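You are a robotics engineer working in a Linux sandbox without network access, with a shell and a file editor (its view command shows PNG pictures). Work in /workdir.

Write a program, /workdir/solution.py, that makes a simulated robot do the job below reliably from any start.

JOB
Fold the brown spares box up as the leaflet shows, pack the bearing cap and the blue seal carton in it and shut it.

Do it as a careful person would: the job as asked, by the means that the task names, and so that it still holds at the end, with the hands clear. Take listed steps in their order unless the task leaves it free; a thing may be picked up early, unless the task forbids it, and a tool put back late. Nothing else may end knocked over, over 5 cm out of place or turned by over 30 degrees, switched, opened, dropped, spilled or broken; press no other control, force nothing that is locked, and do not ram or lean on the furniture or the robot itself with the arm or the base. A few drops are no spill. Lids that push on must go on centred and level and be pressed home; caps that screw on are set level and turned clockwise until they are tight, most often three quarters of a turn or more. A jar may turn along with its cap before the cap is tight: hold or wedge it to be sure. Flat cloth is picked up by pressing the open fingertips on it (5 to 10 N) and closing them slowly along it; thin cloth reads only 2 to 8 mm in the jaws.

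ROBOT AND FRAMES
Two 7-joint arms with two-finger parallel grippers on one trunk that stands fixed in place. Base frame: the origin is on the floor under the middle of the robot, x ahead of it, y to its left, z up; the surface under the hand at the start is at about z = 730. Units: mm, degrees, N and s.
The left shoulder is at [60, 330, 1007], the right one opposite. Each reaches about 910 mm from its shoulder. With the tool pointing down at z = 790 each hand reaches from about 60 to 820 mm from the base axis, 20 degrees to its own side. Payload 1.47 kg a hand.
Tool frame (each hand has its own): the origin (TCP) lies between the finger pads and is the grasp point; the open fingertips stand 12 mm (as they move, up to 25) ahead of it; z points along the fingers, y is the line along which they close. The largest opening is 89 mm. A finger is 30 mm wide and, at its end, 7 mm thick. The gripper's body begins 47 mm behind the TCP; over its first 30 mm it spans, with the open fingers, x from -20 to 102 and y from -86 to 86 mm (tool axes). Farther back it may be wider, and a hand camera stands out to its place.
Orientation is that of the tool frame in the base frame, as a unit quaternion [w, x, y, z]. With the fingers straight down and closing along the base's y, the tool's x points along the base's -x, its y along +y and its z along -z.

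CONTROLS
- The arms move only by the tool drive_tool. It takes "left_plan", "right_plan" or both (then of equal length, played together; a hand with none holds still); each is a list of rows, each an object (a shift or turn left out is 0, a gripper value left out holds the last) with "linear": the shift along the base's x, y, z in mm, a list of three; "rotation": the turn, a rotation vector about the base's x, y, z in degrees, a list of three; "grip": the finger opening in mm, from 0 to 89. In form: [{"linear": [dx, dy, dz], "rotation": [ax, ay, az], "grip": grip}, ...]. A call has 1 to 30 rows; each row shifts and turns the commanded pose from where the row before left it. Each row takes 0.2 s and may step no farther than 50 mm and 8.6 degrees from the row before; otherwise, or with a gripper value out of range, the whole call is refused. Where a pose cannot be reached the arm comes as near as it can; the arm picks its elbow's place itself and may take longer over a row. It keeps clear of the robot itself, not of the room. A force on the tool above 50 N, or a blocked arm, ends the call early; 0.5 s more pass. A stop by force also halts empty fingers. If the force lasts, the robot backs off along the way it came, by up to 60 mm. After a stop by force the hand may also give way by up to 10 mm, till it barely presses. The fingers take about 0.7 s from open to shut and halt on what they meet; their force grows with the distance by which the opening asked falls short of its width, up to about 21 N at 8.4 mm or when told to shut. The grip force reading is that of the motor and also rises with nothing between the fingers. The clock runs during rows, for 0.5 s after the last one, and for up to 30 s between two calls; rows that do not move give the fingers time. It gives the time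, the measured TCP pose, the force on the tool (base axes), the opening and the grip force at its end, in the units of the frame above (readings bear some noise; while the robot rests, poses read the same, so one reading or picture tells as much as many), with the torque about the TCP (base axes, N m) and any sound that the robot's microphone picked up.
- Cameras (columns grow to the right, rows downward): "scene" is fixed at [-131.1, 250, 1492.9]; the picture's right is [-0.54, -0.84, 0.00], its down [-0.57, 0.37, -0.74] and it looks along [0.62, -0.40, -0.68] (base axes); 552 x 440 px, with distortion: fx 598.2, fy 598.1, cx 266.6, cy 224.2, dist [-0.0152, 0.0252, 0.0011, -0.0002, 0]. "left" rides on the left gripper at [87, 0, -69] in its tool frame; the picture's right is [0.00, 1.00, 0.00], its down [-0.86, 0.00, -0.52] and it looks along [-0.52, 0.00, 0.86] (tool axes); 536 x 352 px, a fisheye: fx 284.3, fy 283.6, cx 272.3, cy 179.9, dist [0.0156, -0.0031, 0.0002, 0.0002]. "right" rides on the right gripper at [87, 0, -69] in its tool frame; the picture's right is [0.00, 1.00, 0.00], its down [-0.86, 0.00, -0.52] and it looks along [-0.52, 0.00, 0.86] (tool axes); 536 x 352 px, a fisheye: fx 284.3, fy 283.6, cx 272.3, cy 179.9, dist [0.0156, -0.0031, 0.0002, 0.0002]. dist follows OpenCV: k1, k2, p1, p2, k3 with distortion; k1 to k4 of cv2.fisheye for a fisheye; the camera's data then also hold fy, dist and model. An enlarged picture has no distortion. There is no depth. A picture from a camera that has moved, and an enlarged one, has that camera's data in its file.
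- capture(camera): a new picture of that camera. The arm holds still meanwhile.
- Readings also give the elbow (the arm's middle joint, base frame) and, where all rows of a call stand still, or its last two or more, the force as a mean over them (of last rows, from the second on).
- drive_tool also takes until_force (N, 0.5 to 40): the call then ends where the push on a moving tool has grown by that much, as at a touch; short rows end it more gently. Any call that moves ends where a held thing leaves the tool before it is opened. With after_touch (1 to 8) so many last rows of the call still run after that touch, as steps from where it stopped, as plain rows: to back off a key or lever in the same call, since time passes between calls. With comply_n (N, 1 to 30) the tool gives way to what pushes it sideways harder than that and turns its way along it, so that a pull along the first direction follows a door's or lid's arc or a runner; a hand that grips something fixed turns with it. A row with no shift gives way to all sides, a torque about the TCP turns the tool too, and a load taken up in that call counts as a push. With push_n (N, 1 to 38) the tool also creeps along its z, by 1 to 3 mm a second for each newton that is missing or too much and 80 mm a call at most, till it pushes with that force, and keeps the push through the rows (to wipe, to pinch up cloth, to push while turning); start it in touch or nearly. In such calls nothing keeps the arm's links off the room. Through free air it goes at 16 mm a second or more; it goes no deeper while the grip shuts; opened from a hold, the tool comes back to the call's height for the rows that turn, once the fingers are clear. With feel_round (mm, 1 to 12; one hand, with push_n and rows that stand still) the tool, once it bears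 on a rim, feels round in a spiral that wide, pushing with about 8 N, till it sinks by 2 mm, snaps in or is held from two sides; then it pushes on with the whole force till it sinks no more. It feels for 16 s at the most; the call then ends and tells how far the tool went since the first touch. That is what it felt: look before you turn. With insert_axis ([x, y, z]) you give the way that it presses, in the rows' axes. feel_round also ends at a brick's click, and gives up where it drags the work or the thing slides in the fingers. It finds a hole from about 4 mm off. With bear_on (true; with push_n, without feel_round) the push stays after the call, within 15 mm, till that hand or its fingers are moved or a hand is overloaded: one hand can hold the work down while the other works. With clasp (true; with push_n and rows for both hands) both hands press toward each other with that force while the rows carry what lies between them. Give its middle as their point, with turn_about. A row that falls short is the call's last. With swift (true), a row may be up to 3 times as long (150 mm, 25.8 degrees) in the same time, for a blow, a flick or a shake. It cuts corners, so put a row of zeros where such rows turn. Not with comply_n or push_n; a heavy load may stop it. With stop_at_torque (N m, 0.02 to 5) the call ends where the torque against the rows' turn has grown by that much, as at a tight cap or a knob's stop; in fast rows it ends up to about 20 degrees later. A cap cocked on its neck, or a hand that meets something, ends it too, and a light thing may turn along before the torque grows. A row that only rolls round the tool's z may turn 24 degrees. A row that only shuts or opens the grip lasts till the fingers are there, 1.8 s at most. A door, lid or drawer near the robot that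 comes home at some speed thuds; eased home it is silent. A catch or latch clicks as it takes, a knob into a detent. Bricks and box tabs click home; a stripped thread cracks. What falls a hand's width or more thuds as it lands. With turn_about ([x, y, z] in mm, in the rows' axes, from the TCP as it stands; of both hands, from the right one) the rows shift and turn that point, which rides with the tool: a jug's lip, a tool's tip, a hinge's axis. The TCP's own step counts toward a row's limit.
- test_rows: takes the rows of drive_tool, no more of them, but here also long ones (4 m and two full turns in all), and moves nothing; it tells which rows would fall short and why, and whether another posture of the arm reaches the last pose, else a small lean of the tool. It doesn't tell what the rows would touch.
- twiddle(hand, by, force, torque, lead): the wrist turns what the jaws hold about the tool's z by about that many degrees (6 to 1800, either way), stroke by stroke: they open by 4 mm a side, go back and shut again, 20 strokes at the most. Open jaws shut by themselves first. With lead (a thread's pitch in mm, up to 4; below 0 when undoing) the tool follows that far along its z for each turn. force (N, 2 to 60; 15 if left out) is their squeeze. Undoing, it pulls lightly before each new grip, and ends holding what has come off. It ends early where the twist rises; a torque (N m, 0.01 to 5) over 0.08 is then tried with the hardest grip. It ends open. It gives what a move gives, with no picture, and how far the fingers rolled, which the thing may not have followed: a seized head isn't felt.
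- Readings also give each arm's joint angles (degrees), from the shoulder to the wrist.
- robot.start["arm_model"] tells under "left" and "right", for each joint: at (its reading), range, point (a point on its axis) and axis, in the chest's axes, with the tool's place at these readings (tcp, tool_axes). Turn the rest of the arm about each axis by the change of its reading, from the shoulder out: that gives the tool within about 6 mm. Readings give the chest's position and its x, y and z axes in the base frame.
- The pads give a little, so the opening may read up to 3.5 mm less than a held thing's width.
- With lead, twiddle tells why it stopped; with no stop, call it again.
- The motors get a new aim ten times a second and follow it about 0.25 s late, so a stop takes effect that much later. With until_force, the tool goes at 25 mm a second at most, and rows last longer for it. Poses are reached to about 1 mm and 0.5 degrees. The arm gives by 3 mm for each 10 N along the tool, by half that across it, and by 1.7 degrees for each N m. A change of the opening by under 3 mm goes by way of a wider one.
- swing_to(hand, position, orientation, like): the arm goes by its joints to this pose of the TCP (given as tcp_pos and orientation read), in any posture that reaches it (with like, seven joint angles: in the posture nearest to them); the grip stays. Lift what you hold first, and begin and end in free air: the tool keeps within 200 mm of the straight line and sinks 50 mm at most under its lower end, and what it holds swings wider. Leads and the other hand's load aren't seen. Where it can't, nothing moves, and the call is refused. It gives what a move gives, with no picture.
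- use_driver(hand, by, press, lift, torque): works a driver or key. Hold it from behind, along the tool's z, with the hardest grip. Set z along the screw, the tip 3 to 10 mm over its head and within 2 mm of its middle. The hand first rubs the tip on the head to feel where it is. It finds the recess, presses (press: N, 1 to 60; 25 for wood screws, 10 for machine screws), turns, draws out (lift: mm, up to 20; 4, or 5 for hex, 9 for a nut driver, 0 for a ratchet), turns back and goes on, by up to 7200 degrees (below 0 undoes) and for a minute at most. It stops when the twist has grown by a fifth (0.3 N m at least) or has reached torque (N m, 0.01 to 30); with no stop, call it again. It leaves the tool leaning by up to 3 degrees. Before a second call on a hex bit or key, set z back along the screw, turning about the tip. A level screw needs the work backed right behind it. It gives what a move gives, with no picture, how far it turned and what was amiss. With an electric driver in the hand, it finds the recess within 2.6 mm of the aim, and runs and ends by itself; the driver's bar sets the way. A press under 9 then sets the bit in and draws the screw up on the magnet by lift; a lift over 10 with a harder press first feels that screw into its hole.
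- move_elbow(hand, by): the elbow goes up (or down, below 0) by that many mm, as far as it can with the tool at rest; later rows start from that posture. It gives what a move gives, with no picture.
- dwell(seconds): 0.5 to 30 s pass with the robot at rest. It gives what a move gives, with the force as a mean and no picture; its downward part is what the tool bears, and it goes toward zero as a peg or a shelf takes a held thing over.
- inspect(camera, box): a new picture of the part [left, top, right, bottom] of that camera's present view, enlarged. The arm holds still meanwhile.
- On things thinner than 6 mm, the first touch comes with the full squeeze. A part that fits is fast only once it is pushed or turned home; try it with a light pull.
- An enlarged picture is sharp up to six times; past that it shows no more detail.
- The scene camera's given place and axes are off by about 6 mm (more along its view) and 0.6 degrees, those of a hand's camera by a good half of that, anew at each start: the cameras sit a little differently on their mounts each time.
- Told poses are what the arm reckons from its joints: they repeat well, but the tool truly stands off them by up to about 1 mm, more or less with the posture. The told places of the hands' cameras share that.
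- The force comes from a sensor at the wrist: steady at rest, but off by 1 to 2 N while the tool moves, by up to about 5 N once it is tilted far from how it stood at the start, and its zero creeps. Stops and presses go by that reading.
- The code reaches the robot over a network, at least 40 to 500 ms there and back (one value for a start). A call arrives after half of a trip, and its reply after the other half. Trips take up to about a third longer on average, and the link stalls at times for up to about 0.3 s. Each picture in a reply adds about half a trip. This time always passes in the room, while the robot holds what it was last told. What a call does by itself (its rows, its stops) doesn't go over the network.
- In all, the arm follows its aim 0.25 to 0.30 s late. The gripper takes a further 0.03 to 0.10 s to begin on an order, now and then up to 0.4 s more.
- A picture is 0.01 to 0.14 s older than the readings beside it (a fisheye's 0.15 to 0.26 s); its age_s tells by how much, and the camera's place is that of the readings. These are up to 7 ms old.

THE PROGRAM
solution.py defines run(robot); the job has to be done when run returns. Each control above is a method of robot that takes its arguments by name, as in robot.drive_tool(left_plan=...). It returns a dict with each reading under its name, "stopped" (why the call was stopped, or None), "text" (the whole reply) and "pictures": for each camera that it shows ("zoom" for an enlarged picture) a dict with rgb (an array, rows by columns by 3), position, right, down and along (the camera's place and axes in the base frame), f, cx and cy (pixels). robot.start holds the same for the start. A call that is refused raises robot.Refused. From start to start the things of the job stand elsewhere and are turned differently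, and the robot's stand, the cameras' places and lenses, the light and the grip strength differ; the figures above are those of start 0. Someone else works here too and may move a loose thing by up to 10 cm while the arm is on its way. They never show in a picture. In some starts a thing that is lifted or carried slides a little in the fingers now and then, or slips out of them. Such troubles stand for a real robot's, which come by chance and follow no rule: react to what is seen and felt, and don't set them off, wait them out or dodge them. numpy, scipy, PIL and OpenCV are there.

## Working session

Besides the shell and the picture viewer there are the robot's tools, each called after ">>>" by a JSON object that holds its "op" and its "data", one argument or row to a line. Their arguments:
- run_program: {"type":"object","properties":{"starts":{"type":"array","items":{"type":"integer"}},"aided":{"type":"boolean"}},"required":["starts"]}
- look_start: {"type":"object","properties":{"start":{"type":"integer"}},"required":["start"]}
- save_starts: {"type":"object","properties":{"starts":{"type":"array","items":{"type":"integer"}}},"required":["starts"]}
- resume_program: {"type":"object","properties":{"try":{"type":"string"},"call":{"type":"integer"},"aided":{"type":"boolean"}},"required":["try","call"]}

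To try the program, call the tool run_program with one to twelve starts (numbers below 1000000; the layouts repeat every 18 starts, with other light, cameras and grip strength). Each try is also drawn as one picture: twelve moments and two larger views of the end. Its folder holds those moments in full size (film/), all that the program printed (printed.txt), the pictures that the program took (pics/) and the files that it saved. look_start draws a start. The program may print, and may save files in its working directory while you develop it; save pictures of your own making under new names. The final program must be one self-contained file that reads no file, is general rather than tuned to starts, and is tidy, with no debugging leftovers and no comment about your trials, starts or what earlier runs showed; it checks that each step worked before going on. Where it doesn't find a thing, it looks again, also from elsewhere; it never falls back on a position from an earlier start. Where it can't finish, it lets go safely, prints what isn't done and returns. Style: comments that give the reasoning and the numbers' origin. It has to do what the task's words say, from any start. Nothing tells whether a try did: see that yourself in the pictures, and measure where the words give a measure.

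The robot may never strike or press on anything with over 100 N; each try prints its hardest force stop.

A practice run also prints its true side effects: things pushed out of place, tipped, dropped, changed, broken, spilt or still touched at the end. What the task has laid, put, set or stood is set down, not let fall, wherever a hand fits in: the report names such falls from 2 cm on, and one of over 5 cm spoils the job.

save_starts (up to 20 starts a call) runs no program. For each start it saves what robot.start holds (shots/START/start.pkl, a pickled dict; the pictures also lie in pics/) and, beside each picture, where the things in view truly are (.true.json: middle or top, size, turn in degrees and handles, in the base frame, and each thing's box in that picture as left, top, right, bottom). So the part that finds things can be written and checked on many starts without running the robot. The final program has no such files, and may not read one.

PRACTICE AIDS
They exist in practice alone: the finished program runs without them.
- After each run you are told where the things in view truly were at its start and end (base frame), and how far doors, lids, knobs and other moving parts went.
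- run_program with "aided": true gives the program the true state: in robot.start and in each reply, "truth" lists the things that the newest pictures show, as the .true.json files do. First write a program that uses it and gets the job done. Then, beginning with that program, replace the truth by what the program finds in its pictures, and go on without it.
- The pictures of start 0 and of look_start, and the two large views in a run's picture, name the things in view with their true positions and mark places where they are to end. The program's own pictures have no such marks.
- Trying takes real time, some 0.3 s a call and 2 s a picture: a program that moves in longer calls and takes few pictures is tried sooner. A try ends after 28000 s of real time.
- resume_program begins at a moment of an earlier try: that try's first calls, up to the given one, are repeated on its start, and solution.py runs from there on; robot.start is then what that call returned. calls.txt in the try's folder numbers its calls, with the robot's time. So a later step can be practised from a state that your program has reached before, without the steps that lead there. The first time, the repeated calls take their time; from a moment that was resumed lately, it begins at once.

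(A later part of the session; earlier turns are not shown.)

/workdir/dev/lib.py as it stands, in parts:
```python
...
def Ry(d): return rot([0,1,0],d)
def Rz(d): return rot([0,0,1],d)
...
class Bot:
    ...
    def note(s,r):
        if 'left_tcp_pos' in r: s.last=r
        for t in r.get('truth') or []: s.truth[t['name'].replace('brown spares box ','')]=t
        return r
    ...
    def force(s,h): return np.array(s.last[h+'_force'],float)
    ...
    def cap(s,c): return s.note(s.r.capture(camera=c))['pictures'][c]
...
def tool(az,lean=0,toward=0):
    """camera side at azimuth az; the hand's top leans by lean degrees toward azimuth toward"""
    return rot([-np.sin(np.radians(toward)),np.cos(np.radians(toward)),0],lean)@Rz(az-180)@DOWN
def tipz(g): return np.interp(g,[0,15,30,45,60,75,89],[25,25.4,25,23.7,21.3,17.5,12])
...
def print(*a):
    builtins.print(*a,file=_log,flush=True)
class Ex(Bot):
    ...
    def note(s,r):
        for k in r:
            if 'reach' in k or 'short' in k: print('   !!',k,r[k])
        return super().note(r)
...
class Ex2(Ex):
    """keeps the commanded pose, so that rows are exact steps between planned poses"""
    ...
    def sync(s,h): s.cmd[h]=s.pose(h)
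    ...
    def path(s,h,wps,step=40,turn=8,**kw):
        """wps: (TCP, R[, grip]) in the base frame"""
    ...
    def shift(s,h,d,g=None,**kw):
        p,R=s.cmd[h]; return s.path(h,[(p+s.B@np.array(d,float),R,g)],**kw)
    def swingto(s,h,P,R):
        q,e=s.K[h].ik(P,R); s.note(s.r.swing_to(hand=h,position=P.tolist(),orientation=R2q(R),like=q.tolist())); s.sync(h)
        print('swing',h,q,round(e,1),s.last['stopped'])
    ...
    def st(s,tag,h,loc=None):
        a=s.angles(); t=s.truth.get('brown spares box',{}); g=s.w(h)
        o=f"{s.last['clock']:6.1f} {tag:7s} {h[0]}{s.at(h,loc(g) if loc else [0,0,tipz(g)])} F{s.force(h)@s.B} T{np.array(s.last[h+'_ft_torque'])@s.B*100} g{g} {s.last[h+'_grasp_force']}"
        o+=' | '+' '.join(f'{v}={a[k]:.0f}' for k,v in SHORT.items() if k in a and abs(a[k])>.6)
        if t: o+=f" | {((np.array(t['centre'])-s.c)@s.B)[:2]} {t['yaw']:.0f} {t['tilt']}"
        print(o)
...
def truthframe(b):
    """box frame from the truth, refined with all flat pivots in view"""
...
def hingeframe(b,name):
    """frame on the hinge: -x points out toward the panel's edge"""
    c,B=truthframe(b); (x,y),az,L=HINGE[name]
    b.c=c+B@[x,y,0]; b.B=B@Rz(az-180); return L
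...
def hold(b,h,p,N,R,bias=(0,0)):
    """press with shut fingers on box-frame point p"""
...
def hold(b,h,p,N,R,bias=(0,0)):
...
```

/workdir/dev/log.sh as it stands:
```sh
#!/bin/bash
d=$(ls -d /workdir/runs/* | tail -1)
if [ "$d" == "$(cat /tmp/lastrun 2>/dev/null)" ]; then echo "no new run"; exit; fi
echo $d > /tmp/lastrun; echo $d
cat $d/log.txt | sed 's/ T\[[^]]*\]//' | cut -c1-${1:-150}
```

View /workdir/start0/pics/000_scene.png

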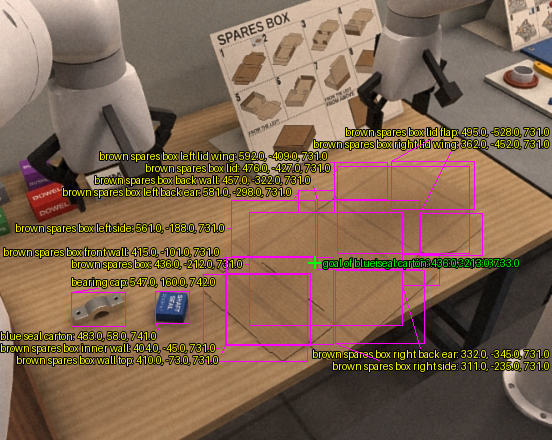

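View /workdir/runs/027_start9/film.png

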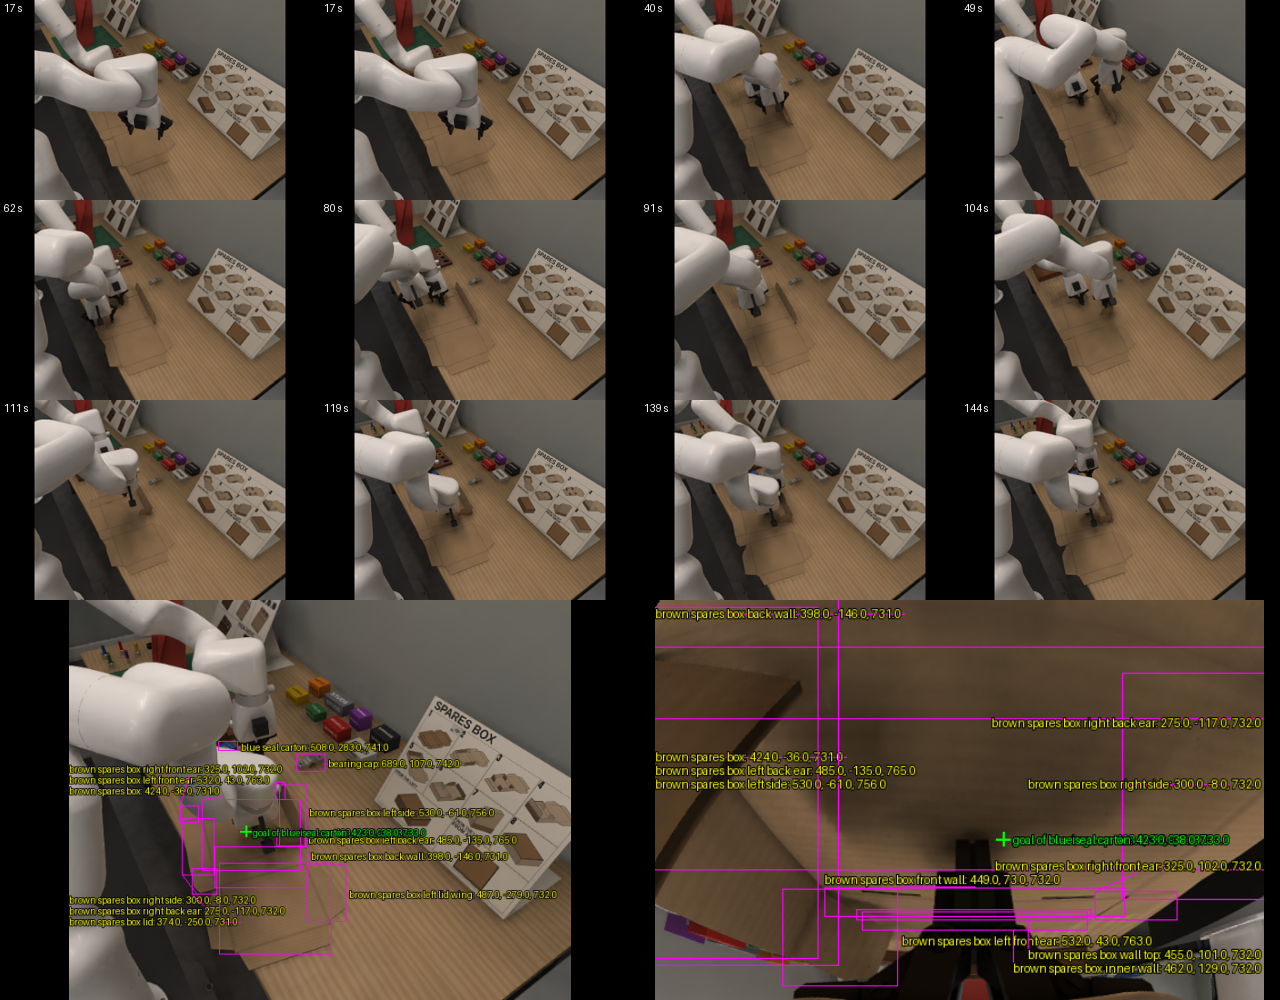

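```bash
cd /workdir && sed -n 1,24p runs/027_start9/calls.txt | tr '\n' ';'
cat > dev/steps.py <<'EOF'
import sys; sys.path.insert(0,'/workdir/dev')
from lib import *
def scoop(b,h,name,y,camside,sg,back=20,N=8,g=75,swing=True,Lr=None,trace=False,tries=3,lift=7.5):
    L=hingeframe(b,name); print('scoop',name,sg,back); al=3.2; l1,l2,yw=5,13,4.5; Lr=Lr or L
    RR=lambda lean,al,yaw=0: Rz(yaw*sg*camside)@Ry(-al)@tool(90*camside,lean*sg,-90*camside)
    f=1 if RR(0,0)[0,1]<0 else -1
    A=np.array([-15*sg,f*g/2,tipz(g)-.5]); Bc=A*[-1,1,1]; R=RR(l1,al,yw); locA=lambda w:A+[0,f*(w-g)/2,0]; y0=y-15*sg*camside
    R2=RR(-l2,al+3,yw); dB=R2@(Bc-A); C=Bc+np.array([0,0,-1])*(dB[2]/R2[2,2]); locC=lambda w:C+[0,f*(w-g)/2,0]; y1=y0+(R2@(C-A))[1]
    if swing: b.swingto(h,*b.P([-L+9,y0,130],R,A))
    b.path(h,[(*b.P([-L+9,y0,130],R,A),g),b.P([-L+9,y0,9],R,A)],step=30); F0=b.force(h)
    b.shift(h,[0,0,-10],step=2,until_force=2); ztop=b.at(h,A)[2]; x=-L
    for k in range(tries):
        b.path(h,[b.P([x-5,y0,ztop+4],R,A),b.P([x-5,y0,ztop+1],R,A)])
        r=b.shift(h,[0,0,-4.5],step=2,until_force=2); zt=b.at(h,A)[2]; print('top',round(ztop,1),'table',round(zt,1),bool(r['stopped']))
        if not r['stopped']: b.shift(h,[0,0,ztop-2.5-zt]); zt=ztop-2.5; b.st('level',h,locA)
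        for j in range(3):
            b.shift(h,[12,0,0],step=2,until_force=3); e=b.at(h,locA(b.w(h))); b.st('edge',h,locA)
            if e[0]>-L-1.5: break
            b.shift(h,[0,0,.6])
        F=(b.force(h)-F0)@b.B; pre=N+F[0]; x=e[0]; dz=0
        P=lambda z,y: np.array([e[0]+pre+z*z/2/Lr,y,zt+z+dz])
        x0=e[0]+Lr
        def pose(t):
            r=Lr-np.interp(t,[20,35,60],[pre,pre*.7,2]); over=np.interp(t,[85,110],[0,1])
            r-=over*5; n=np.array([-np.sin(np.radians(t)),0,-np.cos(np.radians(t))*-1*-1])
            p=np.array([x0-r*np.cos(np.radians(t)),y1,zt+r*np.sin(np.radians(t))+dz*np.interp(t,[20,50],[1,0])])+over*(np.array([0,0,1.5])+1.5*n)
            return b.P(p,RR(np.interp(t,[25,60],[-l2,0]),np.interp(t,[8,20,60,90],[10,back,back,0]),np.interp(t,[25,60],[-yw,0])),C+over*(Bc-C))
        b.path(h,[b.P(P(-1,y0),R,A)]); b.st('pre',h,locA)
        F=(b.force(h)-F0)@b.B; dz=-(b.at(h,A)[2]-(zt-1)-F[2]/3); print('dz',round(dz,1))
        W=[b.P(P(lift,y0),R2,A),b.P(P(lift,y0),RR(-l2,al+3,0),A),b.P(P(lift,y1),RR(-l2,al+3,-yw),C),b.P(P(12,y1),RR(-l2,al+7,-yw),C),pose(np.degrees(19/Lr)),pose(30),pose(40)]
        if trace:
            for w in W: b.path(h,[w],step=2.5,turn=4); b.st('lift',h,locC)
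        else: b.path(h,W,step=2.5,turn=4); b.st('lift',h,locC)
        F=(b.force(h)-F0)@b.B
        if np.hypot(F[0],F[2])>2: break
        b.path(h,[b.P([x-5,y0,30],R,A)])
    return pose,locC
def sweep(b,h,pose,locC,top,dwell=3,back=60):
    b.path(h,[pose(t) for t in np.linspace(46,top,int((top-46)/6))]); b.st(f'th{top:.0f}',h,locC)
    if dwell: b.note(b.r.dwell(seconds=dwell))
    b.path(h,[pose(t) for t in np.linspace(top,back,9)[1:]]); b.shift(h,[-8,0,0]); b.shift(h,[0,0,80]); b.st('off',h,locC)
def ear(b,h,sx,sy,R,top=170,swing=False):
    b.c,b.B=truthframe(b); H=np.array([sx*103,sy*83.2]); r=36
    def at(t,gap=0,z=14):
        t=np.radians(t); d=np.array([-sx*np.sin(t),sy*np.cos(t)]); n=np.array([sx*np.cos(t),sy*np.sin(t)])
        off=np.clip(n*2.5,-1,1)*[13,16]
        return (*b.P(np.r_[H+r*d+(1.5+gap)*n+off,z],R,[0,0,24.5]),0)
    if swing: b.swingto(h,*at(0,18,130)[:2])
    b.path(h,[at(0,18,100),at(0,18)],step=30)
    b.path(h,[at(t) for t in np.linspace(0,top,16)]); b.st('ear',h)
    b.note(b.r.dwell(seconds=2))
    b.path(h,[at(t) for t in np.linspace(top,85,6)]+[at(85,0,100)]); b.st('off',h)
def letgo(b,h):
    b.sync(h); b.shift(h,[0,0,20],step=7); b.shift(h,[0,0,110]); b.sync(h)
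EOF
cat > solution.py <<'EOF'
import sys; sys.path.insert(0,'/workdir/dev')
from steps import *
def run(robot):
    b=Ex2(robot); b.cap('scene'); h='right'
    pose,loc=scoop(b,h,'right side',-45,-1,1)
    sweep(b,h,pose,loc,140)
    b.cap('scene')
    ear(b,h,-1,-1,tool(-90)); b.cap('scene')
    ear(b,h,1,-1,tool(-90)); b.cap('scene')
    letgo(b,'left'); b.shift('left',[0,130,0])
    hold(b,'right',(0,-35),28,tool(-90,25,-90)); b.cap('scene')
    ear(b,'left',-1,1,tool(90)); b.cap('scene')
    ear(b,'left',1,1,tool(90)); b.cap('scene')
EOF
```

```text
1 3.0 s swing_to;2 8.7 s swing_to;3 10.6 s drive_tool;4 12.6 s drive_tool;5 14.6 s drive_tool;6 16.6 s drive_tool;7 16.9 s capture;8 17.3 s capture;9 21.8 s swing_to;10 23.8 s drive_tool;11 25.6 s drive_tool;12 26.9 s drive_tool;13 28.6 s drive_tool;14 30.6 s drive_tool;15 31.6 s drive_tool;16 35.5 s drive_tool;17 39.9 s drive_tool;18 43.6 s dwell;19 46.1 s drive_tool;20 47.1 s drive_tool;21 49.1 s drive_tool;22 49.4 s capture;23 51.3 s swing_to;24 54.1 s drive_tool;
```

>>> {"op": "resume_program", "data": {
  "try": "027_start9",
  "call": 22,
  "aided": true
}}

```text
start 9: the program ran to its end; ended at 147 s after 44 calls; force stops 0; side effects: spares box is still touched; picture: runs/028_start9/film.png
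truly, at the start (base frame, mm): brown spares box middle [441.0, -4.0, 731.0], turned 171.0 degrees; bearing cap middle [689.0, 107.0, 742.0], turned -1.0 degrees; brown spares box inside top [441.0, -5.0, 733.0], turned 171.0 degrees; blue seal carton middle [508.0, 283.0, 741.0], turned 109.0 degrees; brown spares box back wall middle [423.0, -115.0, 731.0], turned to -0.0 degrees (shut 90.0, open 0.0); brown spares box left back ear middle [549.0, -134.0, 731.0], turned to 0.0 degrees (shut 90.0, open 0.0); brown spares box lid middle [406.0, -220.0, 731.0], turned to 0.0 degrees (shut 90.0, open 0.0); brown spares box left side middle [567.0, -24.0, 731.0], turned to 0.0 degrees (shut 90.0, open 0.0); brown spares box left lid wing middle [521.0, -242.0, 731.0], turned to 0.0 degrees (shut 90.0, open 0.0); brown spares box right back ear middle [298.0, -94.0, 731.0], turned to 0.0 degrees (shut 90.0, open 0.0); brown spares box right lid wing middle [290.0, -205.0, 731.0], turned to 0.0 degrees (shut 90.0, open 0.0); brown spares box right side middle [315.0, 16.0, 731.0], turned to 0.0 degrees (shut 90.0, open 0.0); brown spares box inner wall middle [468.0, 164.0, 731.0], turned to -0.0 degrees (shut 90.0, open 0.0); brown spares box wall top middle [463.0, 136.0, 731.0], turned to -0.0 degrees (shut 90.0, open 0.0); brown spares box front wall middle [459.0, 107.0, 731.0], turned to -0.0 degrees (shut 90.0, open 0.0); brown spares box lid flap middle [390.0, -321.0, 731.0], turned to 0.0 degrees (shut 90.0, open 0.0)
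truly, at the end (base frame, mm): brown spares box middle [438.0, -2.0, 731.0], turned 172.0 degrees; bearing cap middle [689.0, 107.0, 742.0], turned -1.0 degrees; brown spares box inside top [438.0, -3.0, 733.0], turned 172.0 degrees; blue seal carton middle [508.0, 283.0, 741.0], turned 109.0 degrees; brown spares box back wall middle [422.0, -113.0, 731.0], turned to 0.1 degrees (shut 90.0, open 0.0); brown spares box left front ear middle [533.0, 68.0, 766.0], turned to 91.2 degrees (shut 90.0, open 0.0); brown spares box left back ear middle [509.0, -96.0, 766.0], turned to 91.3 degrees (shut 90.0, open 0.0); brown spares box right back ear middle [343.0, -71.0, 766.0], turned to 91.1 degrees (shut 90.0, open 0.0); brown spares box left side middle [548.0, -18.0, 755.0], turned to 68.6 degrees (shut 90.0, open 0.0); brown spares box right side middle [328.0, 15.0, 755.0], turned to 68.0 degrees (shut 90.0, open 0.0); brown spares box front wall middle [455.0, 109.0, 732.0], turned to 0.0 degrees (shut 90.0, open 0.0); brown spares box wall top middle [459.0, 138.0, 732.0], turned to -0.0 degrees (shut 90.0, open 0.0); brown spares box right front ear middle [368.0, 92.0, 766.0], turned to 90.7 degrees (shut 90.0, open 0.0); brown spares box inner wall middle [463.0, 166.0, 732.0], turned to -0.0 degrees (shut 90.0, open 0.0); brown spares box lid middle [406.0, -219.0, 732.0], turned to -0.1 degrees (shut 90.0, open 0.0); brown spares box left lid wing middle [521.0, -239.0, 732.0], turned to 0.0 degrees (shut 90.0, open 0.0)
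truly, parts that move: brown spares box back wall turns from 90 (shut) to 0 (open) degrees: -0 at the start, -0 to 0.1 on the way, 0.1 at the end; brown spares box left back ear turns from 90 (shut) to 0 (open) degrees: 0 at the start, 0 to 161 on the way, 91.3 at the end; brown spares box lid turns from 90 (shut) to 0 (open) degrees: 0 at the start, -0.1 to 0 on the way, -0.1 at the end; brown spares box left side turns from 90 (shut) to 0 (open) degrees: 0 at the start, 0 to 132.5 on the way, 68.6 at the end; brown spares box left lid wing turns from 90 (shut) to 0 (open) degrees: 0 at the start, 0 to 0.1 on the way, 0 at the end; brown spares box right back ear turns from 90 (shut) to 0 (open) degrees: 0 at the start, 0 to 161.2 on the way, 91.1 at the end; brown spares box right lid wing turns from 90 (shut) to 0 (open) degrees: 0 at the start, 0 to 0 on the way, 0 at the end; brown spares box right side turns from 90 (shut) to 0 (open) degrees: 0 at the start, 0 to 133.2 on the way, 68 at the end
```

```bash
cd /workdir && dev/log.sh
```

```text
/workdir/runs/028_start9
scoop right side 1 20
swing right [ 50.9  -4.1  -0.1 136.3  -6.4  51.2 159.8] 0.0 None
top 3.5 table 0.2 True
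61 edge r[-51.1 -30.7 0.5] F[ 0.3 -0.1 0.7] g74.8 o[-2 -1 28]|Ls=75|[101 0] 170
62 pre r[-50.4 -30. -0.2] F[-9.1 -1.5 5. ] g77.7 o[-2 -1 28]|Ls=75|[101 0] 170
dz 1.1
68 lift r[-39.6 -62.7 28.1] F[-5.7 -2.1 -1.1] g76.3 o[ 0 -1 28]|Ls=75 Rs=32|[104 0] 171
71 th140 r[ 32. -59.6 39.1] F[-1.2 -0.1 4.3] g75.7 o[ 0 -1 28]|Ls=75 Rs=133|[105 0] 171
80 off r[-32.5 -60.8 122.3] F[0.4 0.1 0. ] g74.8 o[ 0 -1 28]|Ls=75 Rs=76|[105 0] 171
86 ear r[-82.2 -54.6 12.5] F[ 0.5 -0.4 0.7] g0.0 o[ 0 -1 28]|Ls=75 Rs=70 RB=161|[0 0] 171
92 off r[ -70.2 -104.3 99.3] F[ 0.1 -0.1 0.3] g0.0 o[ 0 -1 28]|Ls=75 Rs=69 RB=91|[0 0] 171
99 ear r[ 82. -55.3 12.6] F[-0.7 -0.7 0.6] g0.0 o[ 0 -1 28]|Ls=70 Rs=69 LB=161 RB=91|[-1 0] 171
105 off r[ 70.5 -103.5 99.2] F[0.1 0.2 0.5] g0.0 o[ 0 -1 28]|Ls=69 Rs=69 LB=91 RB=91|[-1 0] 171
swing right [ 33.5   0.8   0.1 137.3  38.4  30.  100.9] 0.0 None
119 hold r[ 0.4 -35.1 2.4] F[-9.5 -6.6 27.9] g0.0 o[0 0 0]|Ls=69 Rs=69 LB=91 RB=91|[-5 2] 172
121 hold r[ 0.4 -35. 2.4] F[-0.9 0.8 27.8] g0.0 o[0 0 0]|Ls=69 Rs=69 LB=91 RB=91|[-5 2] 172
129 ear l[-82.1 56.3 13.5] F[0.6 0.3 0.5] g0.0 o[-1 1 27]|Ls=69 Rs=70 RF=160 LB=91 RB=91|[0 0] 172
134 off l[-69.9 104.7 99.5] F[-0.1 0.1 -0.2] g0.0 o[-1 1 28]|Ls=69 Rs=68 RF=91 LB=91 RB=91|[0 0] 172
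142 ear l[82.9 55.7 13.2] F[-1. 0.4 0.3] g0.0 o[-1 1 28]|Ls=69 Rs=68 LF=161 RF=91 LB=91 RB=91|[0 0] 172
147 off l[ 70.2 104.9 98.6] F[-0.4 0.5 -0.4] g0.0 o[ 0 1 27]|Ls=69 Rs=68 LF=91 RF=91 LB=91 RB=91|[0 0] 172
```

View /workdir/runs/028_start9/film.png

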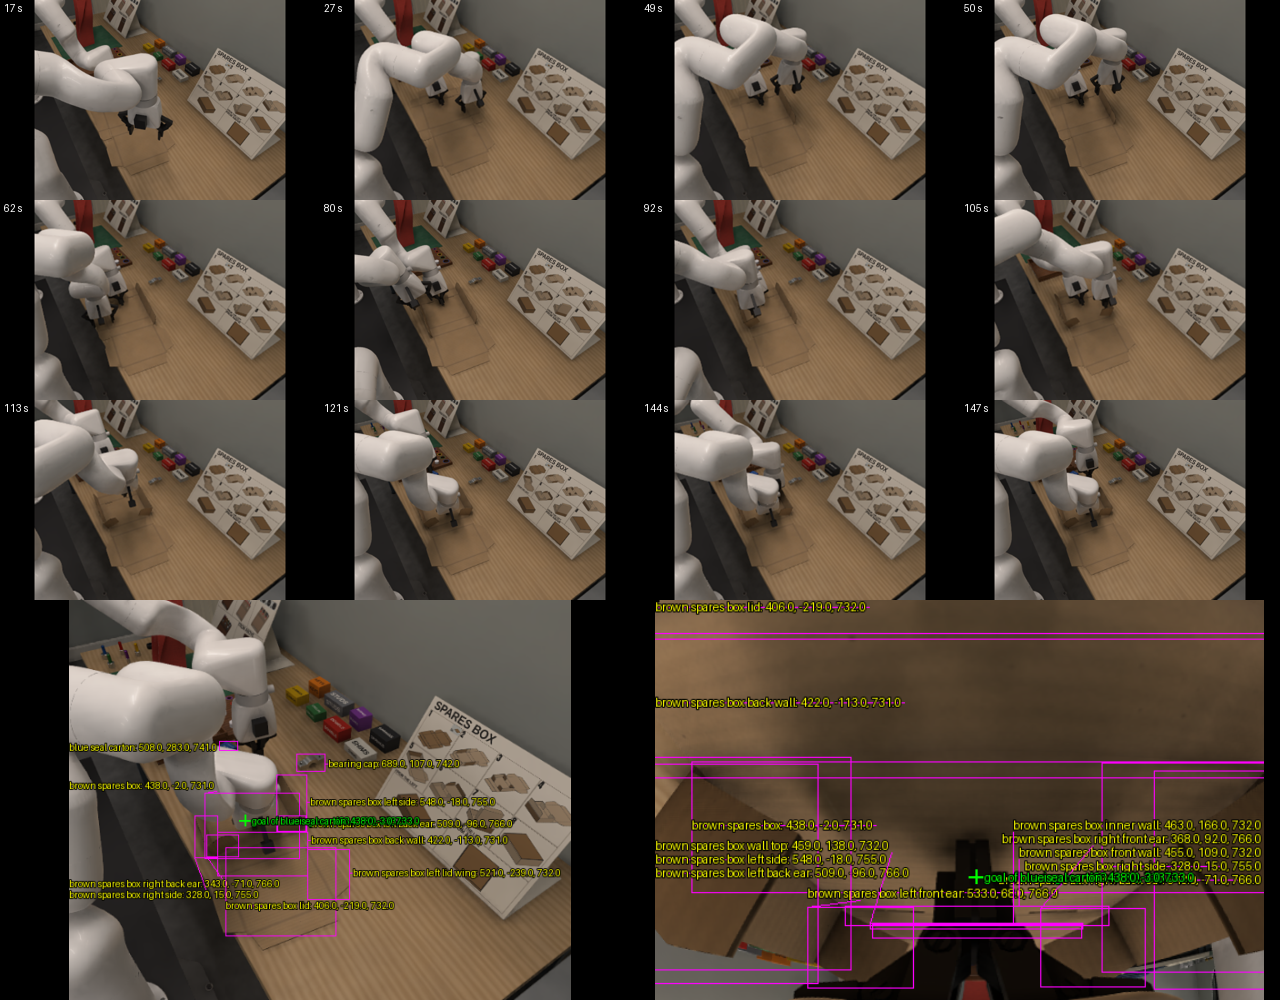

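```bash
cd /workdir && for r in 023 024 025 026; do echo == $r; cat runs/${r}_start9/log.txt | sed 's/ T\[[^]]*\]//' | cut -c1-140 | tail -22; done
```

```text
== 023
swing right [ 27.7  23.8   0.   99.4   0.   56.8 126.8] 0.0 None
lean0 al3 dz0 N9 dn0: zt 1.0 | x 0.8 z 0.4 a 0.2 | x 2.1 z 2.4 a 3.2 F -8.8 -0.3 | z 6.6 a 8.0 F -8.0 -1.7
lean0 al3 dz1 N9 dn0: zt 1.0 | x 4.0 z 2.4 a -0.0 | x 11.6 z 2.8 a -0.0 F -0.3 3.2 | z 6.9 a 0.0 F 0.2 -0.1
lean0 al3 dz0 N5 dn0: zt 1.2 | x 0.9 z 0.4 a 0.6 | x 1.0 z 0.3 a 1.0 F -5.2 -0.6 | z 5.8 a 7.1 F -6.4 -1.9
lean0 al6 dz0 N9 dn0: zt 1.3 | x 1.2 z 0.4 a 0.8 | x 2.0 z 2.3 a 3.5 F -8.1 0.0 | z 7.2 a 8.7 F -8.2 -1.5
lean0 al3 dz0 N9 dn2: zt 1.3 | x 0.8 z 0.1 a 0.2 | x 1.9 z 0.3 a 1.4 F -8.2 -0.2 | z 6.7 a 8.4 F -7.6 -1.4
lean5 al3 dz0 N9 dn0: zt 1.0 | x 0.9 z 0.3 a 0.8 | x 2.3 z 2.3 a 3.6 F -9.0 -0.8 | z 7.3 a 9.1 F -8.9 -1.6
lean5 al3 dz1 N9 dn0: zt 1.1 | x 1.0 z 1.0 a 0.9 | x 1.6 z 3.5 a 4.7 F -8.6 -0.6 | z 8.1 a 9.7 F -8.2 -1.7
lean5 al3 dz0 N5 dn0: zt 1.3 | x 1.2 z 0.2 a 0.7 | x 1.3 z 0.5 a 1.2 F -5.3 -0.4 | z 5.7 a 7.3 F -5.4 -1.6
lean5 al6 dz0 N9 dn0: zt 1.4 | x 1.0 z 0.3 a 0.5 | x 2.1 z 1.6 a 2.8 F -10.0 -0.6 | z 6.9 a 8.8 F -9.3 -1.5
lean5 al3 dz0 N9 dn2: zt 1.1 | x 1.2 z 0.9 a 1.3 | x 1.3 z 0.9 a 2.1 F -9.0 -0.2 | z 7.0 a 8.8 F -8.6 -1.4
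lean15 al3 dz0 N9 dn0: zt 0.9 | x 0.9 z 0.5 a 0.6 | x 1.3 z 2.6 a 3.8 F -8.9 -0.5 | z 7.4 a 9.1 F -8.8 -1.3
lean15 al3 dz1 N9 dn0: zt 1.0 | x 0.8 z 1.6 a 1.4 | x 1.5 z 3.1 a 3.8 F -9.2 -0.7 | z 8.2 a 9.8 F -8.8 -1.5
lean15 al3 dz0 N5 dn0: zt 1.1 | x 0.9 z 0.7 a 0.7 | x 0.9 z 1.2 a 1.9 F -5.1 -0.8 | z 6.0 a 7.3 F -5.4 -2.0
lean15 al6 dz0 N9 dn0: zt 1.3 | x 1.2 z -0.1 a 0.6 | x 1.5 z 2.2 a 3.6 F -9.0 -0.8 | z 6.6 a 8.7 F -9.3 -1.6
lean15 al3 dz0 N9 dn2: zt 1.0 | x 1.0 z 0.1 a 0.2 | x 1.4 z 0.7 a 1.7 F -9.0 -0.3 | z 7.4 a 9.1 F -8.8 -1.7
lean30 al3 dz0 N9 dn0: zt 0.9 | x 0.9 z 0.1 a 0.3 | x 1.0 z 1.6 a 2.7 F -9.9 0.1 | z 7.2 a 9.0 F -9.8 -1.6
lean30 al3 dz1 N9 dn0: zt 1.0 | x 0.9 z 0.6 a 0.3 | x 1.1 z 3.2 a 3.9 F -9.6 0.2 | z 8.4 a 10.0 F -9.7 -1.6
lean30 al3 dz0 N5 dn0: zt 1.0 | x 1.2 z -0.1 a 0.2 | x 1.2 z 0.5 a 1.3 F -5.4 -0.6 | z 6.3 a 7.1 F -5.5 -1.5
lean30 al6 dz0 N9 dn0: zt 1.4 | x 1.0 z -0.2 a 0.2 | x 1.5 z 2.5 a 4.1 F -10.0 -0.5 | z 7.1 a 9.1 F -9.3 -1.3
lean30 al3 dz0 N9 dn2: zt 1.1 | x 0.7 z 0.3 a 0.7 | x 1.2 z 0.3 a 1.3 F -9.7 0.2 | z 7.1 a 9.0 F -9.2 -1.7
== 024
g50 l5,13 yw5 lift6 N8 c0 sg-1 dz0: | 4.7,7.3 c4.6 F-7,-1 | 8.5,1.8 c-0.0 F-1,5 | 10.0,3.5 c0.0 F-1,0
g50 l10,10 yw8 lift6 N8 c0 sg1 dz0: | 4.4,9.8 c5.2 F-8,-1 | 6.7,1.6 c0.0 F-3,0 | 11.0,6.0 c0.0 F1,-0
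g50 l5,13 yw2 lift6 N8 c0 sg1 dz0: | 5.4,7.9 c5.8 F-7,-1 | 7.5,0.8 c4.5 F-6,-2 | 12.1,5.5 c8.9 F-7,-2
g50 l5,13 yw5 lift6 N6 c0 sg1 dz0: | 4.4,7.0 c4.6 F-6,-1 | 6.9,0.2 c6.1 F-5,-1 | 11.3,4.5 c10.0 F-6,-2
g50 l5,13 yw5 lift6 N8 c1 sg1 dz0: | 7.1,0.3 c6.6 F-6,-1 | 11.4,4.8 c11.2 F-7,-2
g50 l5,13 yw5 lift6 N8 c1 sg1 dz1: | 9.0,2.3 c-0.0 F-1,6 | 9.8,3.2 c0.0 F0,2
g50 l5,13 yw5 lift6 N8 c1 sg-1 dz0: | 7.5,0.8 c-0.0 F-5,3 | 12.3,5.5 c5.2 F-10,-0
g50 l10,10 yw8 lift6 N8 c1 sg1 dz0: | 6.5,1.3 c7.1 F-6,-2 | 11.0,5.8 c11.4 F-6,-3
g50 l5,13 yw2 lift6 N8 c1 sg1 dz0: | 6.8,-0.0 c4.3 F-7,-1 | 11.7,5.0 c9.0 F-7,-1
g50 l5,13 yw5 lift6 N6 c1 sg1 dz0: | 6.9,0.2 c5.7 F-5,1 | 11.5,4.8 c10.1 F-7,-2
g75 l5,13 yw5 lift6 N8 c0 sg1 dz0: | 5.4,7.9 c6.3 F-8,-1 | 6.9,0.1 c6.9 F-6,-2 | 11.1,4.4 c10.8 F-6,-2
g75 l5,13 yw5 lift6 N8 c0 sg1 dz1: | 3.1,5.8 c0.0 F-1,1 | 7.9,1.3 c-0.0 F-1,5 | 9.9,3.3 c0.0 F1,2
g75 l5,13 yw5 lift6 N8 c0 sg-1 dz0: | 3.6,6.2 c4.3 F-8,-1 | 6.6,-0.2 c6.4 F-6,2 | 11.2,4.4 c10.6 F-8,-1
g75 l10,10 yw8 lift6 N8 c0 sg1 dz0: | 5.1,10.1 c6.4 F-8,-1 | 6.8,1.6 c6.8 F-6,-1 | 10.7,5.4 c10.7 F-7,-2
g75 l5,13 yw2 lift6 N8 c0 sg1 dz0: | 4.5,7.3 c5.3 F-8,-1 | 7.5,0.7 c5.8 F-7,-1 | 12.0,5.5 c10.3 F-7,-2
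g75 l5,13 yw5 lift6 N6 c0 sg1 dz0: | 4.5,7.1 c5.2 F-6,-1 | 6.7,-0.1 c5.9 F-4,-1 | 10.9,4.2 c9.9 F-6,-2
g75 l5,13 yw5 lift6 N8 c1 sg1 dz0: | 6.4,-0.3 c6.8 F-5,-1 | 11.0,4.2 c11.1 F-7,-2
g75 l5,13 yw5 lift6 N8 c1 sg1 dz1: | 9.1,2.5 c-0.0 F-1,4 | 10.7,4.2 c0.0 F1,-0
g75 l5,13 yw5 lift6 N8 c1 sg-1 dz0: | 6.3,-0.4 c6.6 F-7,-0 | 11.0,4.4 c11.1 F-9,-2
g75 l10,10 yw8 lift6 N8 c1 sg1 dz0: | 7.1,1.8 c7.6 F-7,-1 | 10.6,5.3 c11.0 F-6,-2
g75 l5,13 yw2 lift6 N8 c1 sg1 dz0: | 6.7,0.0 c4.8 F-6,-1 | 11.6,5.0 c9.8 F-8,-2
g75 l5,13 yw5 lift6 N6 c1 sg1 dz0: | 6.5,-0.3 c5.9 F-5,-1 | 11.0,4.2 c10.0 F-5,-3
== 025
41 th115 r[20. 60.1 48.2] F[-2.8 -0.2 2. ] g76.0 o[ 3 1 28]|Ls=114|[104 0] 170
47 dwell r[21. 60.3 47.8] F[-2.2 0. 2.7] g75.7 o[ 2 1 28]|Ls=115|[104 0] 170
48 back r[16.5 60.5 47. ] F[-1.9 -0.8 2. ] g75.7 o[ 2 1 28]|Ls=110|[104 0] 170
49 back r[11.4 60.6 46.4] F[-1.6 0.5 2. ] g75.7 o[ 2 1 28]|Ls=104|[104 0] 170
50 back r[ 6.8 60.4 46. ] F[-1.6 -0.3 1.4] g75.7 o[ 2 1 28]|Ls=98|[104 0] 170
51 back r[ 2.3 60.4 46.4] F[-1.4 -0.4 0.2] g75.1 o[ 2 1 28]|Ls=91|[104 0] 170
52 back r[-2.9 60.3 46.1] F[-0.9 -0.3 -0.4] g75.1 o[ 3 1 28]|Ls=85|[104 0] 170
53 back r[-7.5 60.6 45.9] F[-0.6 -0.3 -0.1] g74.8 o[ 3 1 28]|Ls=80|[104 0] 170
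55 off r[ -8.1 60.2 125.3] F[-0.1 -0. 0.2] g74.8 o[ 3 1 28]|Ls=66|[104 0] 170
66 dwell r[ -8. 60.3 125.3] F[0.2 0.1 0.1] g74.8 o[ 2 1 28]|Ls=66|[104 0] 170
scoop right side 1 12
swing right [ 50.9  -4.1  -0.1 136.3  -6.4  51.2 159.8] 0.0 None
top 3.4 table -0.8 False
77 edge r[-54.8 -29.9 0.7] F[ 0.4 -0.1 0.8] g74.8 o[-2 -1 28]|Ls=66|[101 0] 170
82 lift r[-50.8 -61.7 7.4] F[-6.4 -0.2 -0.8] g76.3 o[-2 -1 27]|Ls=66 Rs=2|[102 0] 170
84 th60 r[-28.4 -61.3 41.8] F[0.1 0.1 0. ] g74.8 o[-1 -1 29]|Ls=66|[103 0] 170
86 th90 r[ -3.1 -61.2 48.1] F[ 0. -0.1 0.3] g74.8 o[-1 -1 28]|Ls=66|[103 0] 170
88 th120 r[ 20.8 -60.3 41.3] F[-0.1 0.1 0.2] g74.8 o[-1 -1 29]|Ls=66|[103 0] 170
89 back r[ 10.2 -61.4 42.1] F[0.1 0.1 0.3] g74.8 o[-2 -1 29]|Ls=66|[103 0] 170
90 back r[ -1.4 -61.4 40.9] F[0.1 0. 0.4] g74.8 o[-2 -1 29]|Ls=66|[103 0] 170
91 back r[-11.9 -60.3 41.3] F[ 0. -0.2 0.3] g74.8 o[-2 -1 29]|Ls=66|[103 0] 170
92 off r[-12. -61.5 121.2] F[-0.2 0.2 0.5] g74.8 o[-2 0 29]|Ls=66|[103 0] 170
== 026
42 th115 r[13.8 48.5 38.9] F[-3. -1. 3.1] g76.0 o[ 2 1 27]|Ls=111|[102 0] 170
44 rest r[-23.7 50. 29. ] F[-0.4 -0.3 0.2] g74.8 o[ 2 1 28]|Ls=63|[102 0] 170
48 th130 r[22.2 49.9 33.4] F[-3.9 0.6 1.2] g76.0 o[ 2 1 28]|Ls=126|[102 0] 170
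51 rest r[-24.3 49.8 29.3] F[-0.2 -0.1 0.3] g74.8 o[ 3 1 28]|Ls=65|[102 0] 170
54 th130 r[22.7 50.1 32.9] F[-4.1 0.3 0.4] g76.0 o[ 3 1 28]|Ls=126|[102 0] 170
75 dwell r[23.3 50. 32.6] F[-3.4 0.6 0.7] g75.7 o[ 3 1 28]|Ls=127|[102 0] 170
78 rest r[-24.4 50.2 29.9] F[0.3 0.1 0.3] g74.8 o[ 3 1 28]|Ls=75|[102 0] 170
81 th145 r[27.7 49.9 29.2] F[-4.7 1.2 4.1] g76.3 o[ 3 1 28]|Ls=136 LF=-2 LB=-2|[102 0] 170
84 rest r[-24. 51. 29.5] F[-0.1 -0.1 0.4] g74.8 o[ 2 1 28]|Ls=78 LF=-1 LB=-1|[102 0] 170
88 th145 r[27.8 50.2 28.9] F[-4. 1.6 4.4] g76.3 o[ 3 1 28]|Ls=136 LF=-2 LB=-2|[102 0] 170
90 rest r[-23.7 51.2 29.5] F[0.1 0. 0.1] g74.8 o[ 3 1 28]|Ls=79 LF=-1 LB=-1|[102 0] 170
95 th160 r[30.6 50.3 25.5] F[-3.8 4.8 11.7] g77.7 o[ 2 1 28]|Ls=142 LF=-16 LB=-16|[102 0] 170
97 rest r[-24.5 50.7 29.8] F[ 0. -0.2 0.2] g75.7 o[ 3 1 28]|Ls=82 LF=-4 LB=-4|[102 0] 170
101 th160 r[29.7 50.2 25.5] F[-3.9 3.4 11.3] g78.0 o[ 2 1 28]|Ls=142 LF=-14 LB=-14|[102 0] 170
122 dwell r[31.5 50.1 23.7] F[-3.1 2.6 10.2] g77.7 o[ 2 1 28]|Ls=145 LF=-26 LB=-26|[102 0] 170
124 rest r[-24.1 50.8 29.2] F[-0.4 -0.5 0.6] g75.7 o[ 3 1 28]|Ls=87 LF=-12 LB=-12|[102 0] 170
128 th172 r[29.5 50.6 20.8] F[-6.8 4.6 15.3] g78.9 o[ 2 1 28]|Ls=149 LF=-34 LB=-34|[102 0] 170
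131 rest r[-24.3 50.4 30.1] F[-0.4 -0.3 0.5] g75.7 o[ 3 1 28]|Ls=88 LF=-19 LB=-19|[102 0] 170
165 rest r[-24.3 50.6 29.5] F[ 0. -0.2 0.4] g75.7 o[ 2 1 28]|Ls=88 LF=-19 LB=-19|[102 0] 170
```

```bash
cd /workdir && tail -3 runs/028_start9/calls.txt
cat >> dev/steps.py <<'EOF'
def front1(b,h):
    pose,loc=scoop(b,h,'inner wall',0,1,1,Lr=108,chain=True)
    b.path(h,[pose(t) for t in np.linspace(45,88,8)]); b.st('up',h,loc)
    b.path(h,[pose(t) for t in np.linspace(80,45,5)]); b.shift(h,[-15,0,10]); b.st('off',h,loc)
    b.shift(h,[0,0,60]); b.st('off',h,loc)
def front2(b,h,az=0,trace=True):
    b.c,b.B=truthframe(b); f=1 if az==0 else -1
    def W(y,z,lean,g,out=0): return (*b.P([0,y,z],tool(az,lean,90),[0,f*(g/2+out),tipz(g)]),g)
    arc=lambda cy,cz,r,t:(cy+r*np.cos(np.radians(t)),cz+r*np.sin(np.radians(t)))
    segs=[[W(175,130,20,56,6),W(165,55,20,56,6)],
      [W(*arc(86.6,1.5,88,t),20,56,6) for t in (45,55,65,75,85)],
      [W(*arc(84,53,37,t),20,56,6) for t in (100,115,130)],
      [W(*arc(82,54,38,t),20,56,o) for t,o in ((145,5),(160,3),(175,1))],
      [W(*arc(80,53,41,t),l,g) for t,l,g in ((188,20,56),(200,18,52))],
      [W(*arc(80,53,41,t),l,g) for t,l,g in ((212,14,47),(225,8,40))],
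      [W(58,22,4,32),W(64,21,2,26)],[W(70,20,0,20),W(75,20,0,14)],[W(79,20,0,8)],[W(83.3,20,0,0)]]
    loc=lambda g:[0,f*g/2,tipz(g)]
    for s in segs:
        r=b.path(h,s,step=20 if s is segs[0] else 8); b.st('roll',h,loc); print([ (k,r[k]) for k in r if 'sound' in k or 'hear' in k])
    print(r['text'][:1500])
    b.shift(h,[0,0,0],g=30); b.shift(h,[0,0,100]); b.st('off',h)
EOF
python3 - <<'EOF'
s=open('/workdir/dev/steps.py').read()
s=s.replace("tries=3,lift=7.5)","tries=3,lift=7.5,chain=False)")
s=s.replace("r=Lr-np.interp(t,[20,35,60],[pre,pre*.7,2]);","r=Lr-(np.interp(t,[10,25,50],[pre,pre+4,18]) if chain else np.interp(t,[20,35,60],[pre,pre*.7,2]));")
s=s.replace("pose(np.degrees(19/Lr)),pose(30),pose(40)]","pose(np.degrees(19/Lr))]+([pose(15),pose(20)] if chain else [])+[pose(30),pose(40)]")
open('/workdir/dev/steps.py','w').write(s)
EOF
cat > solution.py <<'EOF'
import sys; sys.path.insert(0,'/workdir/dev')
from steps import *
def run(robot):
    b=Ex2(robot); b.cap('scene'); h='left'
    b.shift(h,[0,60,40])
    front1(b,h); b.cap('scene')
    front2(b,h); b.cap('scene'); b.cap('left')
EOF
```

```text
64 144.2 s dwell
65 146.8 s drive_tool
66 147.1 s capture
```

>>> {"op": "resume_program", "data": {
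  "try": "028_start9",
  "call": 66,
  "aided": true
}}

```text
start 9: the program ran to its end; ended at 201 s after 30 calls; force stops 0; side effects: spares box is still touched; picture: runs/029_start9/film.png
truly, at the start (base frame, mm): brown spares box middle [441.0, -4.0, 731.0], turned 171.0 degrees; bearing cap middle [689.0, 107.0, 742.0], turned -1.0 degrees; brown spares box inside top [441.0, -5.0, 733.0], turned 171.0 degrees; blue seal carton middle [508.0, 283.0, 741.0], turned 109.0 degrees; brown spares box back wall middle [423.0, -115.0, 731.0], turned to -0.0 degrees (shut 90.0, open 0.0); brown spares box left back ear middle [549.0, -134.0, 731.0], turned to 0.0 degrees (shut 90.0, open 0.0); brown spares box lid middle [406.0, -220.0, 731.0], turned to 0.0 degrees (shut 90.0, open 0.0); brown spares box left side middle [567.0, -24.0, 731.0], turned to 0.0 degrees (shut 90.0, open 0.0); brown spares box left lid wing middle [521.0, -242.0, 731.0], turned to 0.0 degrees (shut 90.0, open 0.0); brown spares box right back ear middle [298.0, -94.0, 731.0], turned to 0.0 degrees (shut 90.0, open 0.0); brown spares box right lid wing middle [290.0, -205.0, 731.0], turned to 0.0 degrees (shut 90.0, open 0.0); brown spares box right side middle [315.0, 16.0, 731.0], turned to 0.0 degrees (shut 90.0, open 0.0); brown spares box inner wall middle [468.0, 164.0, 731.0], turned to -0.0 degrees (shut 90.0, open 0.0); brown spares box wall top middle [463.0, 136.0, 731.0], turned to -0.0 degrees (shut 90.0, open 0.0); brown spares box front wall middle [459.0, 107.0, 731.0], turned to -0.0 degrees (shut 90.0, open 0.0); brown spares box lid flap middle [390.0, -321.0, 731.0], turned to 0.0 degrees (shut 90.0, open 0.0)
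truly, at the end (base frame, mm): brown spares box middle [438.0, -3.0, 731.0], turned 172.0 degrees; bearing cap middle [689.0, 107.0, 742.0], turned -1.0 degrees; brown spares box inside top [438.0, -4.0, 733.0], turned 172.0 degrees; blue seal carton middle [508.0, 283.0, 741.0], turned 109.0 degrees; brown spares box back wall middle [422.0, -114.0, 731.0], turned to 0.2 degrees (shut 90.0, open 0.0); brown spares box inner wall middle [458.0, 131.0, 798.0], turned to -16.2 degrees (shut 90.0, open 0.0); brown spares box left back ear middle [514.0, -97.0, 767.0], turned to 91.2 degrees (shut 90.0, open 0.0); brown spares box wall top middle [455.0, 111.0, 778.0], turned to -0.2 degrees (shut 90.0, open 0.0); brown spares box right back ear middle [339.0, -72.0, 767.0], turned to 91.0 degrees (shut 90.0, open 0.0); brown spares box left side middle [551.0, -19.0, 754.0], turned to 61.7 degrees (shut 90.0, open 0.0); brown spares box front wall middle [453.0, 96.0, 753.0], turned to 58.5 degrees (shut 90.0, open 0.0); brown spares box right side middle [326.0, 14.0, 754.0], turned to 61.7 degrees (shut 90.0, open 0.0); brown spares box right front ear middle [364.0, 92.0, 768.0], turned to 90.7 degrees (shut 90.0, open 0.0); brown spares box left front ear middle [537.0, 66.0, 768.0], turned to 91.2 degrees (shut 90.0, open 0.0); brown spares box lid middle [406.0, -220.0, 732.0], turned to -0.1 degrees (shut 90.0, open 0.0); brown spares box left lid wing middle [521.0, -240.0, 732.0], turned to 0.0 degrees (shut 90.0, open 0.0)
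truly, parts that move: brown spares box back wall turns from 90 (shut) to 0 (open) degrees: -0 at the start, -0 to 0.2 on the way, 0.2 at the end; brown spares box left back ear turns from 90 (shut) to 0 (open) degrees: 0 at the start, 0 to 161 on the way, 91.2 at the end; brown spares box lid turns from 90 (shut) to 0 (open) degrees: 0 at the start, -0.1 to 0 on the way, -0.1 at the end; brown spares box left side turns from 90 (shut) to 0 (open) degrees: 0 at the start, 0 to 75.2 on the way, 61.7 at the end; brown spares box left lid wing turns from 90 (shut) to 0 (open) degrees: 0 at the start, 0 to 0.1 on the way, 0 at the end; brown spares box right back ear turns from 90 (shut) to 0 (open) degrees: 0 at the start, 0 to 161.2 on the way, 91 at the end; brown spares box right lid wing turns from 90 (shut) to 0 (open) degrees: 0 at the start, 0 to 0 on the way, 0 at the end; brown spares box right side turns from 90 (shut) to 0 (open) degrees: 0 at the start, 0 to 133.2 on the way, 61.7 at the end
```

```bash
cd /workdir && dev/log.sh 200
```

```text
/workdir/runs/029_start9
scoop inner wall 1 20
swing left [ 24.   -2.    0.1 136.3   2.   39.9  18.7] 0.0 None
top 3.3 table 0.1 True
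160 edge l[-49.4 -14.5 0.3] F[-1.2 0.1 -0.2] g75.7 o[-1 -1 28]|Ls=69 Rs=68 LF=91 RF=91 LB=91 RB=91|[145 0] 172
161 pre l[-48.8 -14.5 -0.5] F[-8.7 1.1 1. ] g77.7 o[-1 -1 28]|Ls=69 Rs=68 LF=91 RF=91 LB=91 RB=91|[145 0] 172
dz -0.1
171 lift l[-14.3 16.8 60.1] F[-3. 1. 0.1] g76.3 o[ 1 -2 29]|Ls=69 Rs=68 LF=91 RF=91 LB=91 RB=91 fw=32 wt=12 iw=11|[146 0] 172
173 up l[54.3 15.9 89.9] F[-1.9 -0.2 0.2] g76.0 o[ 1 -2 29]|Ls=69 Rs=68 LF=91 RF=91 LB=91 RB=91 fw=85 wt=6 iw=5|[146 0] 172
176 off l[-21.1 16. 73.6] F[ 0.4 0.1 -0.3] g75.7 o[ 1 -2 29]|Ls=69 Rs=68 LF=91 RF=91 LB=91 RB=91 fw=42 wt=1 iw=2|[146 0] 172
177 off l[-22. 15.7 133.5] F[ 0. 0.4 -0.1] g75.7 o[ 1 -2 29]|Ls=69 Rs=68 LF=91 RF=91 LB=91 RB=91 fw=40 wt=1 iw=1|[146 0] 172
180 roll l[ 0.4 170.6 52.5] F[-0.3 1.7 0.7] g56.8 o[-1 -1 28]|Ls=69 Rs=68 LF=91 RF=91 LB=91 RB=91 fw=30 iw=1|[0 0] 172
[]
184 roll l[ 0.4 98.8 88.7] F[0.2 1.6 2.3] g58.9 o[-2 -1 29]|Ls=69 Rs=68 LF=91 RF=91 LB=91 RB=91 fw=66 wt=3 iw=3|[0 0] 172
[]
186 roll l[ 0.6 64.7 81. ] F[-0.1 1.6 2.9] g60.3 o[-2 -1 29]|Ls=69 Rs=68 LF=91 RF=91 LB=91 RB=91 fw=77 wt=5 iw=5|[0 0] 172
[]
188 roll l[ 0.5 39.6 61.7] F[0.4 1.3 2. ] g67.3 o[-2 -1 29]|Ls=69 Rs=68 LF=91 RF=91 LB=91 RB=91 fw=74 wt=3 iw=2|[0 0] 172
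[]
190 roll l[ 1.5 43.1 49.1] F[-8. 5.7 22.5] g51.6 o[-1 -1 29]|Ls=69 Rs=68 LF=104 RF=103 LB=91 RB=91 fw=95 wt=-15 iw=-17|[0 0] 172
[]
191 roll l[ 1.1 54. 29.6] F[-6.5 9.5 17. ] g40.3 o[-1 -1 28]|Ls=66 Rs=66 LF=152 RF=151 LB=91 RB=91 fw=108 wt=-10 iw=-47|[0 0] 172
[]
192 roll l[ 1.2 63.7 26.2] F[-3.8 5. 12.6] g28.4 o[-1 -1 28]|Ls=63 Rs=63 LF=150 RF=150 LB=91 RB=91 fw=109 wt=-8 iw=-46|[0 0] 172
[]
194 roll l[ 1.2 68.3 28.2] F[-7. 1. 18.6] g22.9 o[-1 -1 29]|Ls=62 Rs=62 LF=141 RF=141 LB=91 RB=91 fw=107 wt=-9 iw=-37|[0 0] 172
[]
195 roll l[ 1. 69. 28.6] F[-5.2 0.4 17.8] g22.0 o[-1 -1 28]|Ls=62 Rs=62 LF=139 RF=139 LB=91 RB=91 fw=106 wt=-9 iw=-36|[0 0] 172
[]
196 roll l[ 1.1 69.5 28.6] F[-5.6 0.7 19.7] g21.5 o[-1 -1 28]|Ls=62 Rs=62 LF=138 RF=138 LB=91 RB=91 fw=106 wt=-8 iw=-35|[0 0] 172
[]
clock: 195.6
left_tcp_pos: [451.2, 76.5, 783.8]
left_orientation: [0.003, 0.997, -0.072, 0.0]
left_force: [-5.4, 1.5, 19.7]
left_ft_torque: [0.02, 0.14, 0.08]
left_gripper_width: 21.5
left_grasp_force: 16.0
left_joint angles: [32.2, 16.9, 0.6, 129.3, 0.2, 33.6, 24.3]
left_elbow: [174.1, 257.2, 1272.0]
right_tcp_pos: [437.5, -37.7, 760.8]
right_orientation: [0.175, -0.633, 0.742, 0.136]
right_force: [-1.1, -0.6, 28.5]
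right_still pressing with: 28
right_ft_torque: [-0.25, -0.1, -0.06]
right_gripper_width: 0.0
right_grasp_force: 15.9
right_joint angles: [35.4, 19.1, 2.2, 135.0, 69.5, 16.8, 70.5]
right_elbow: [177.0, -244.0, 1266.9]
left joints allow a turn about the tool's z of: [240.0, -190.0]
chest position: [-0.8, 0.1, 1007.1]
chest axes: [[1.0, 0.0, 0.0008], [0.0, 1.0, 0.0], [-0.0008, 0.0, 1.0]]
200 off l[ -0.6 82.6 118.8] F[-0.3 0.1 -0.7] g29.9 o[-1 -1 29]|Ls=62 Rs=62 LF=91 RF=91 LB=91 RB=91 fw=59 iw=-16|[0 0] 172
```

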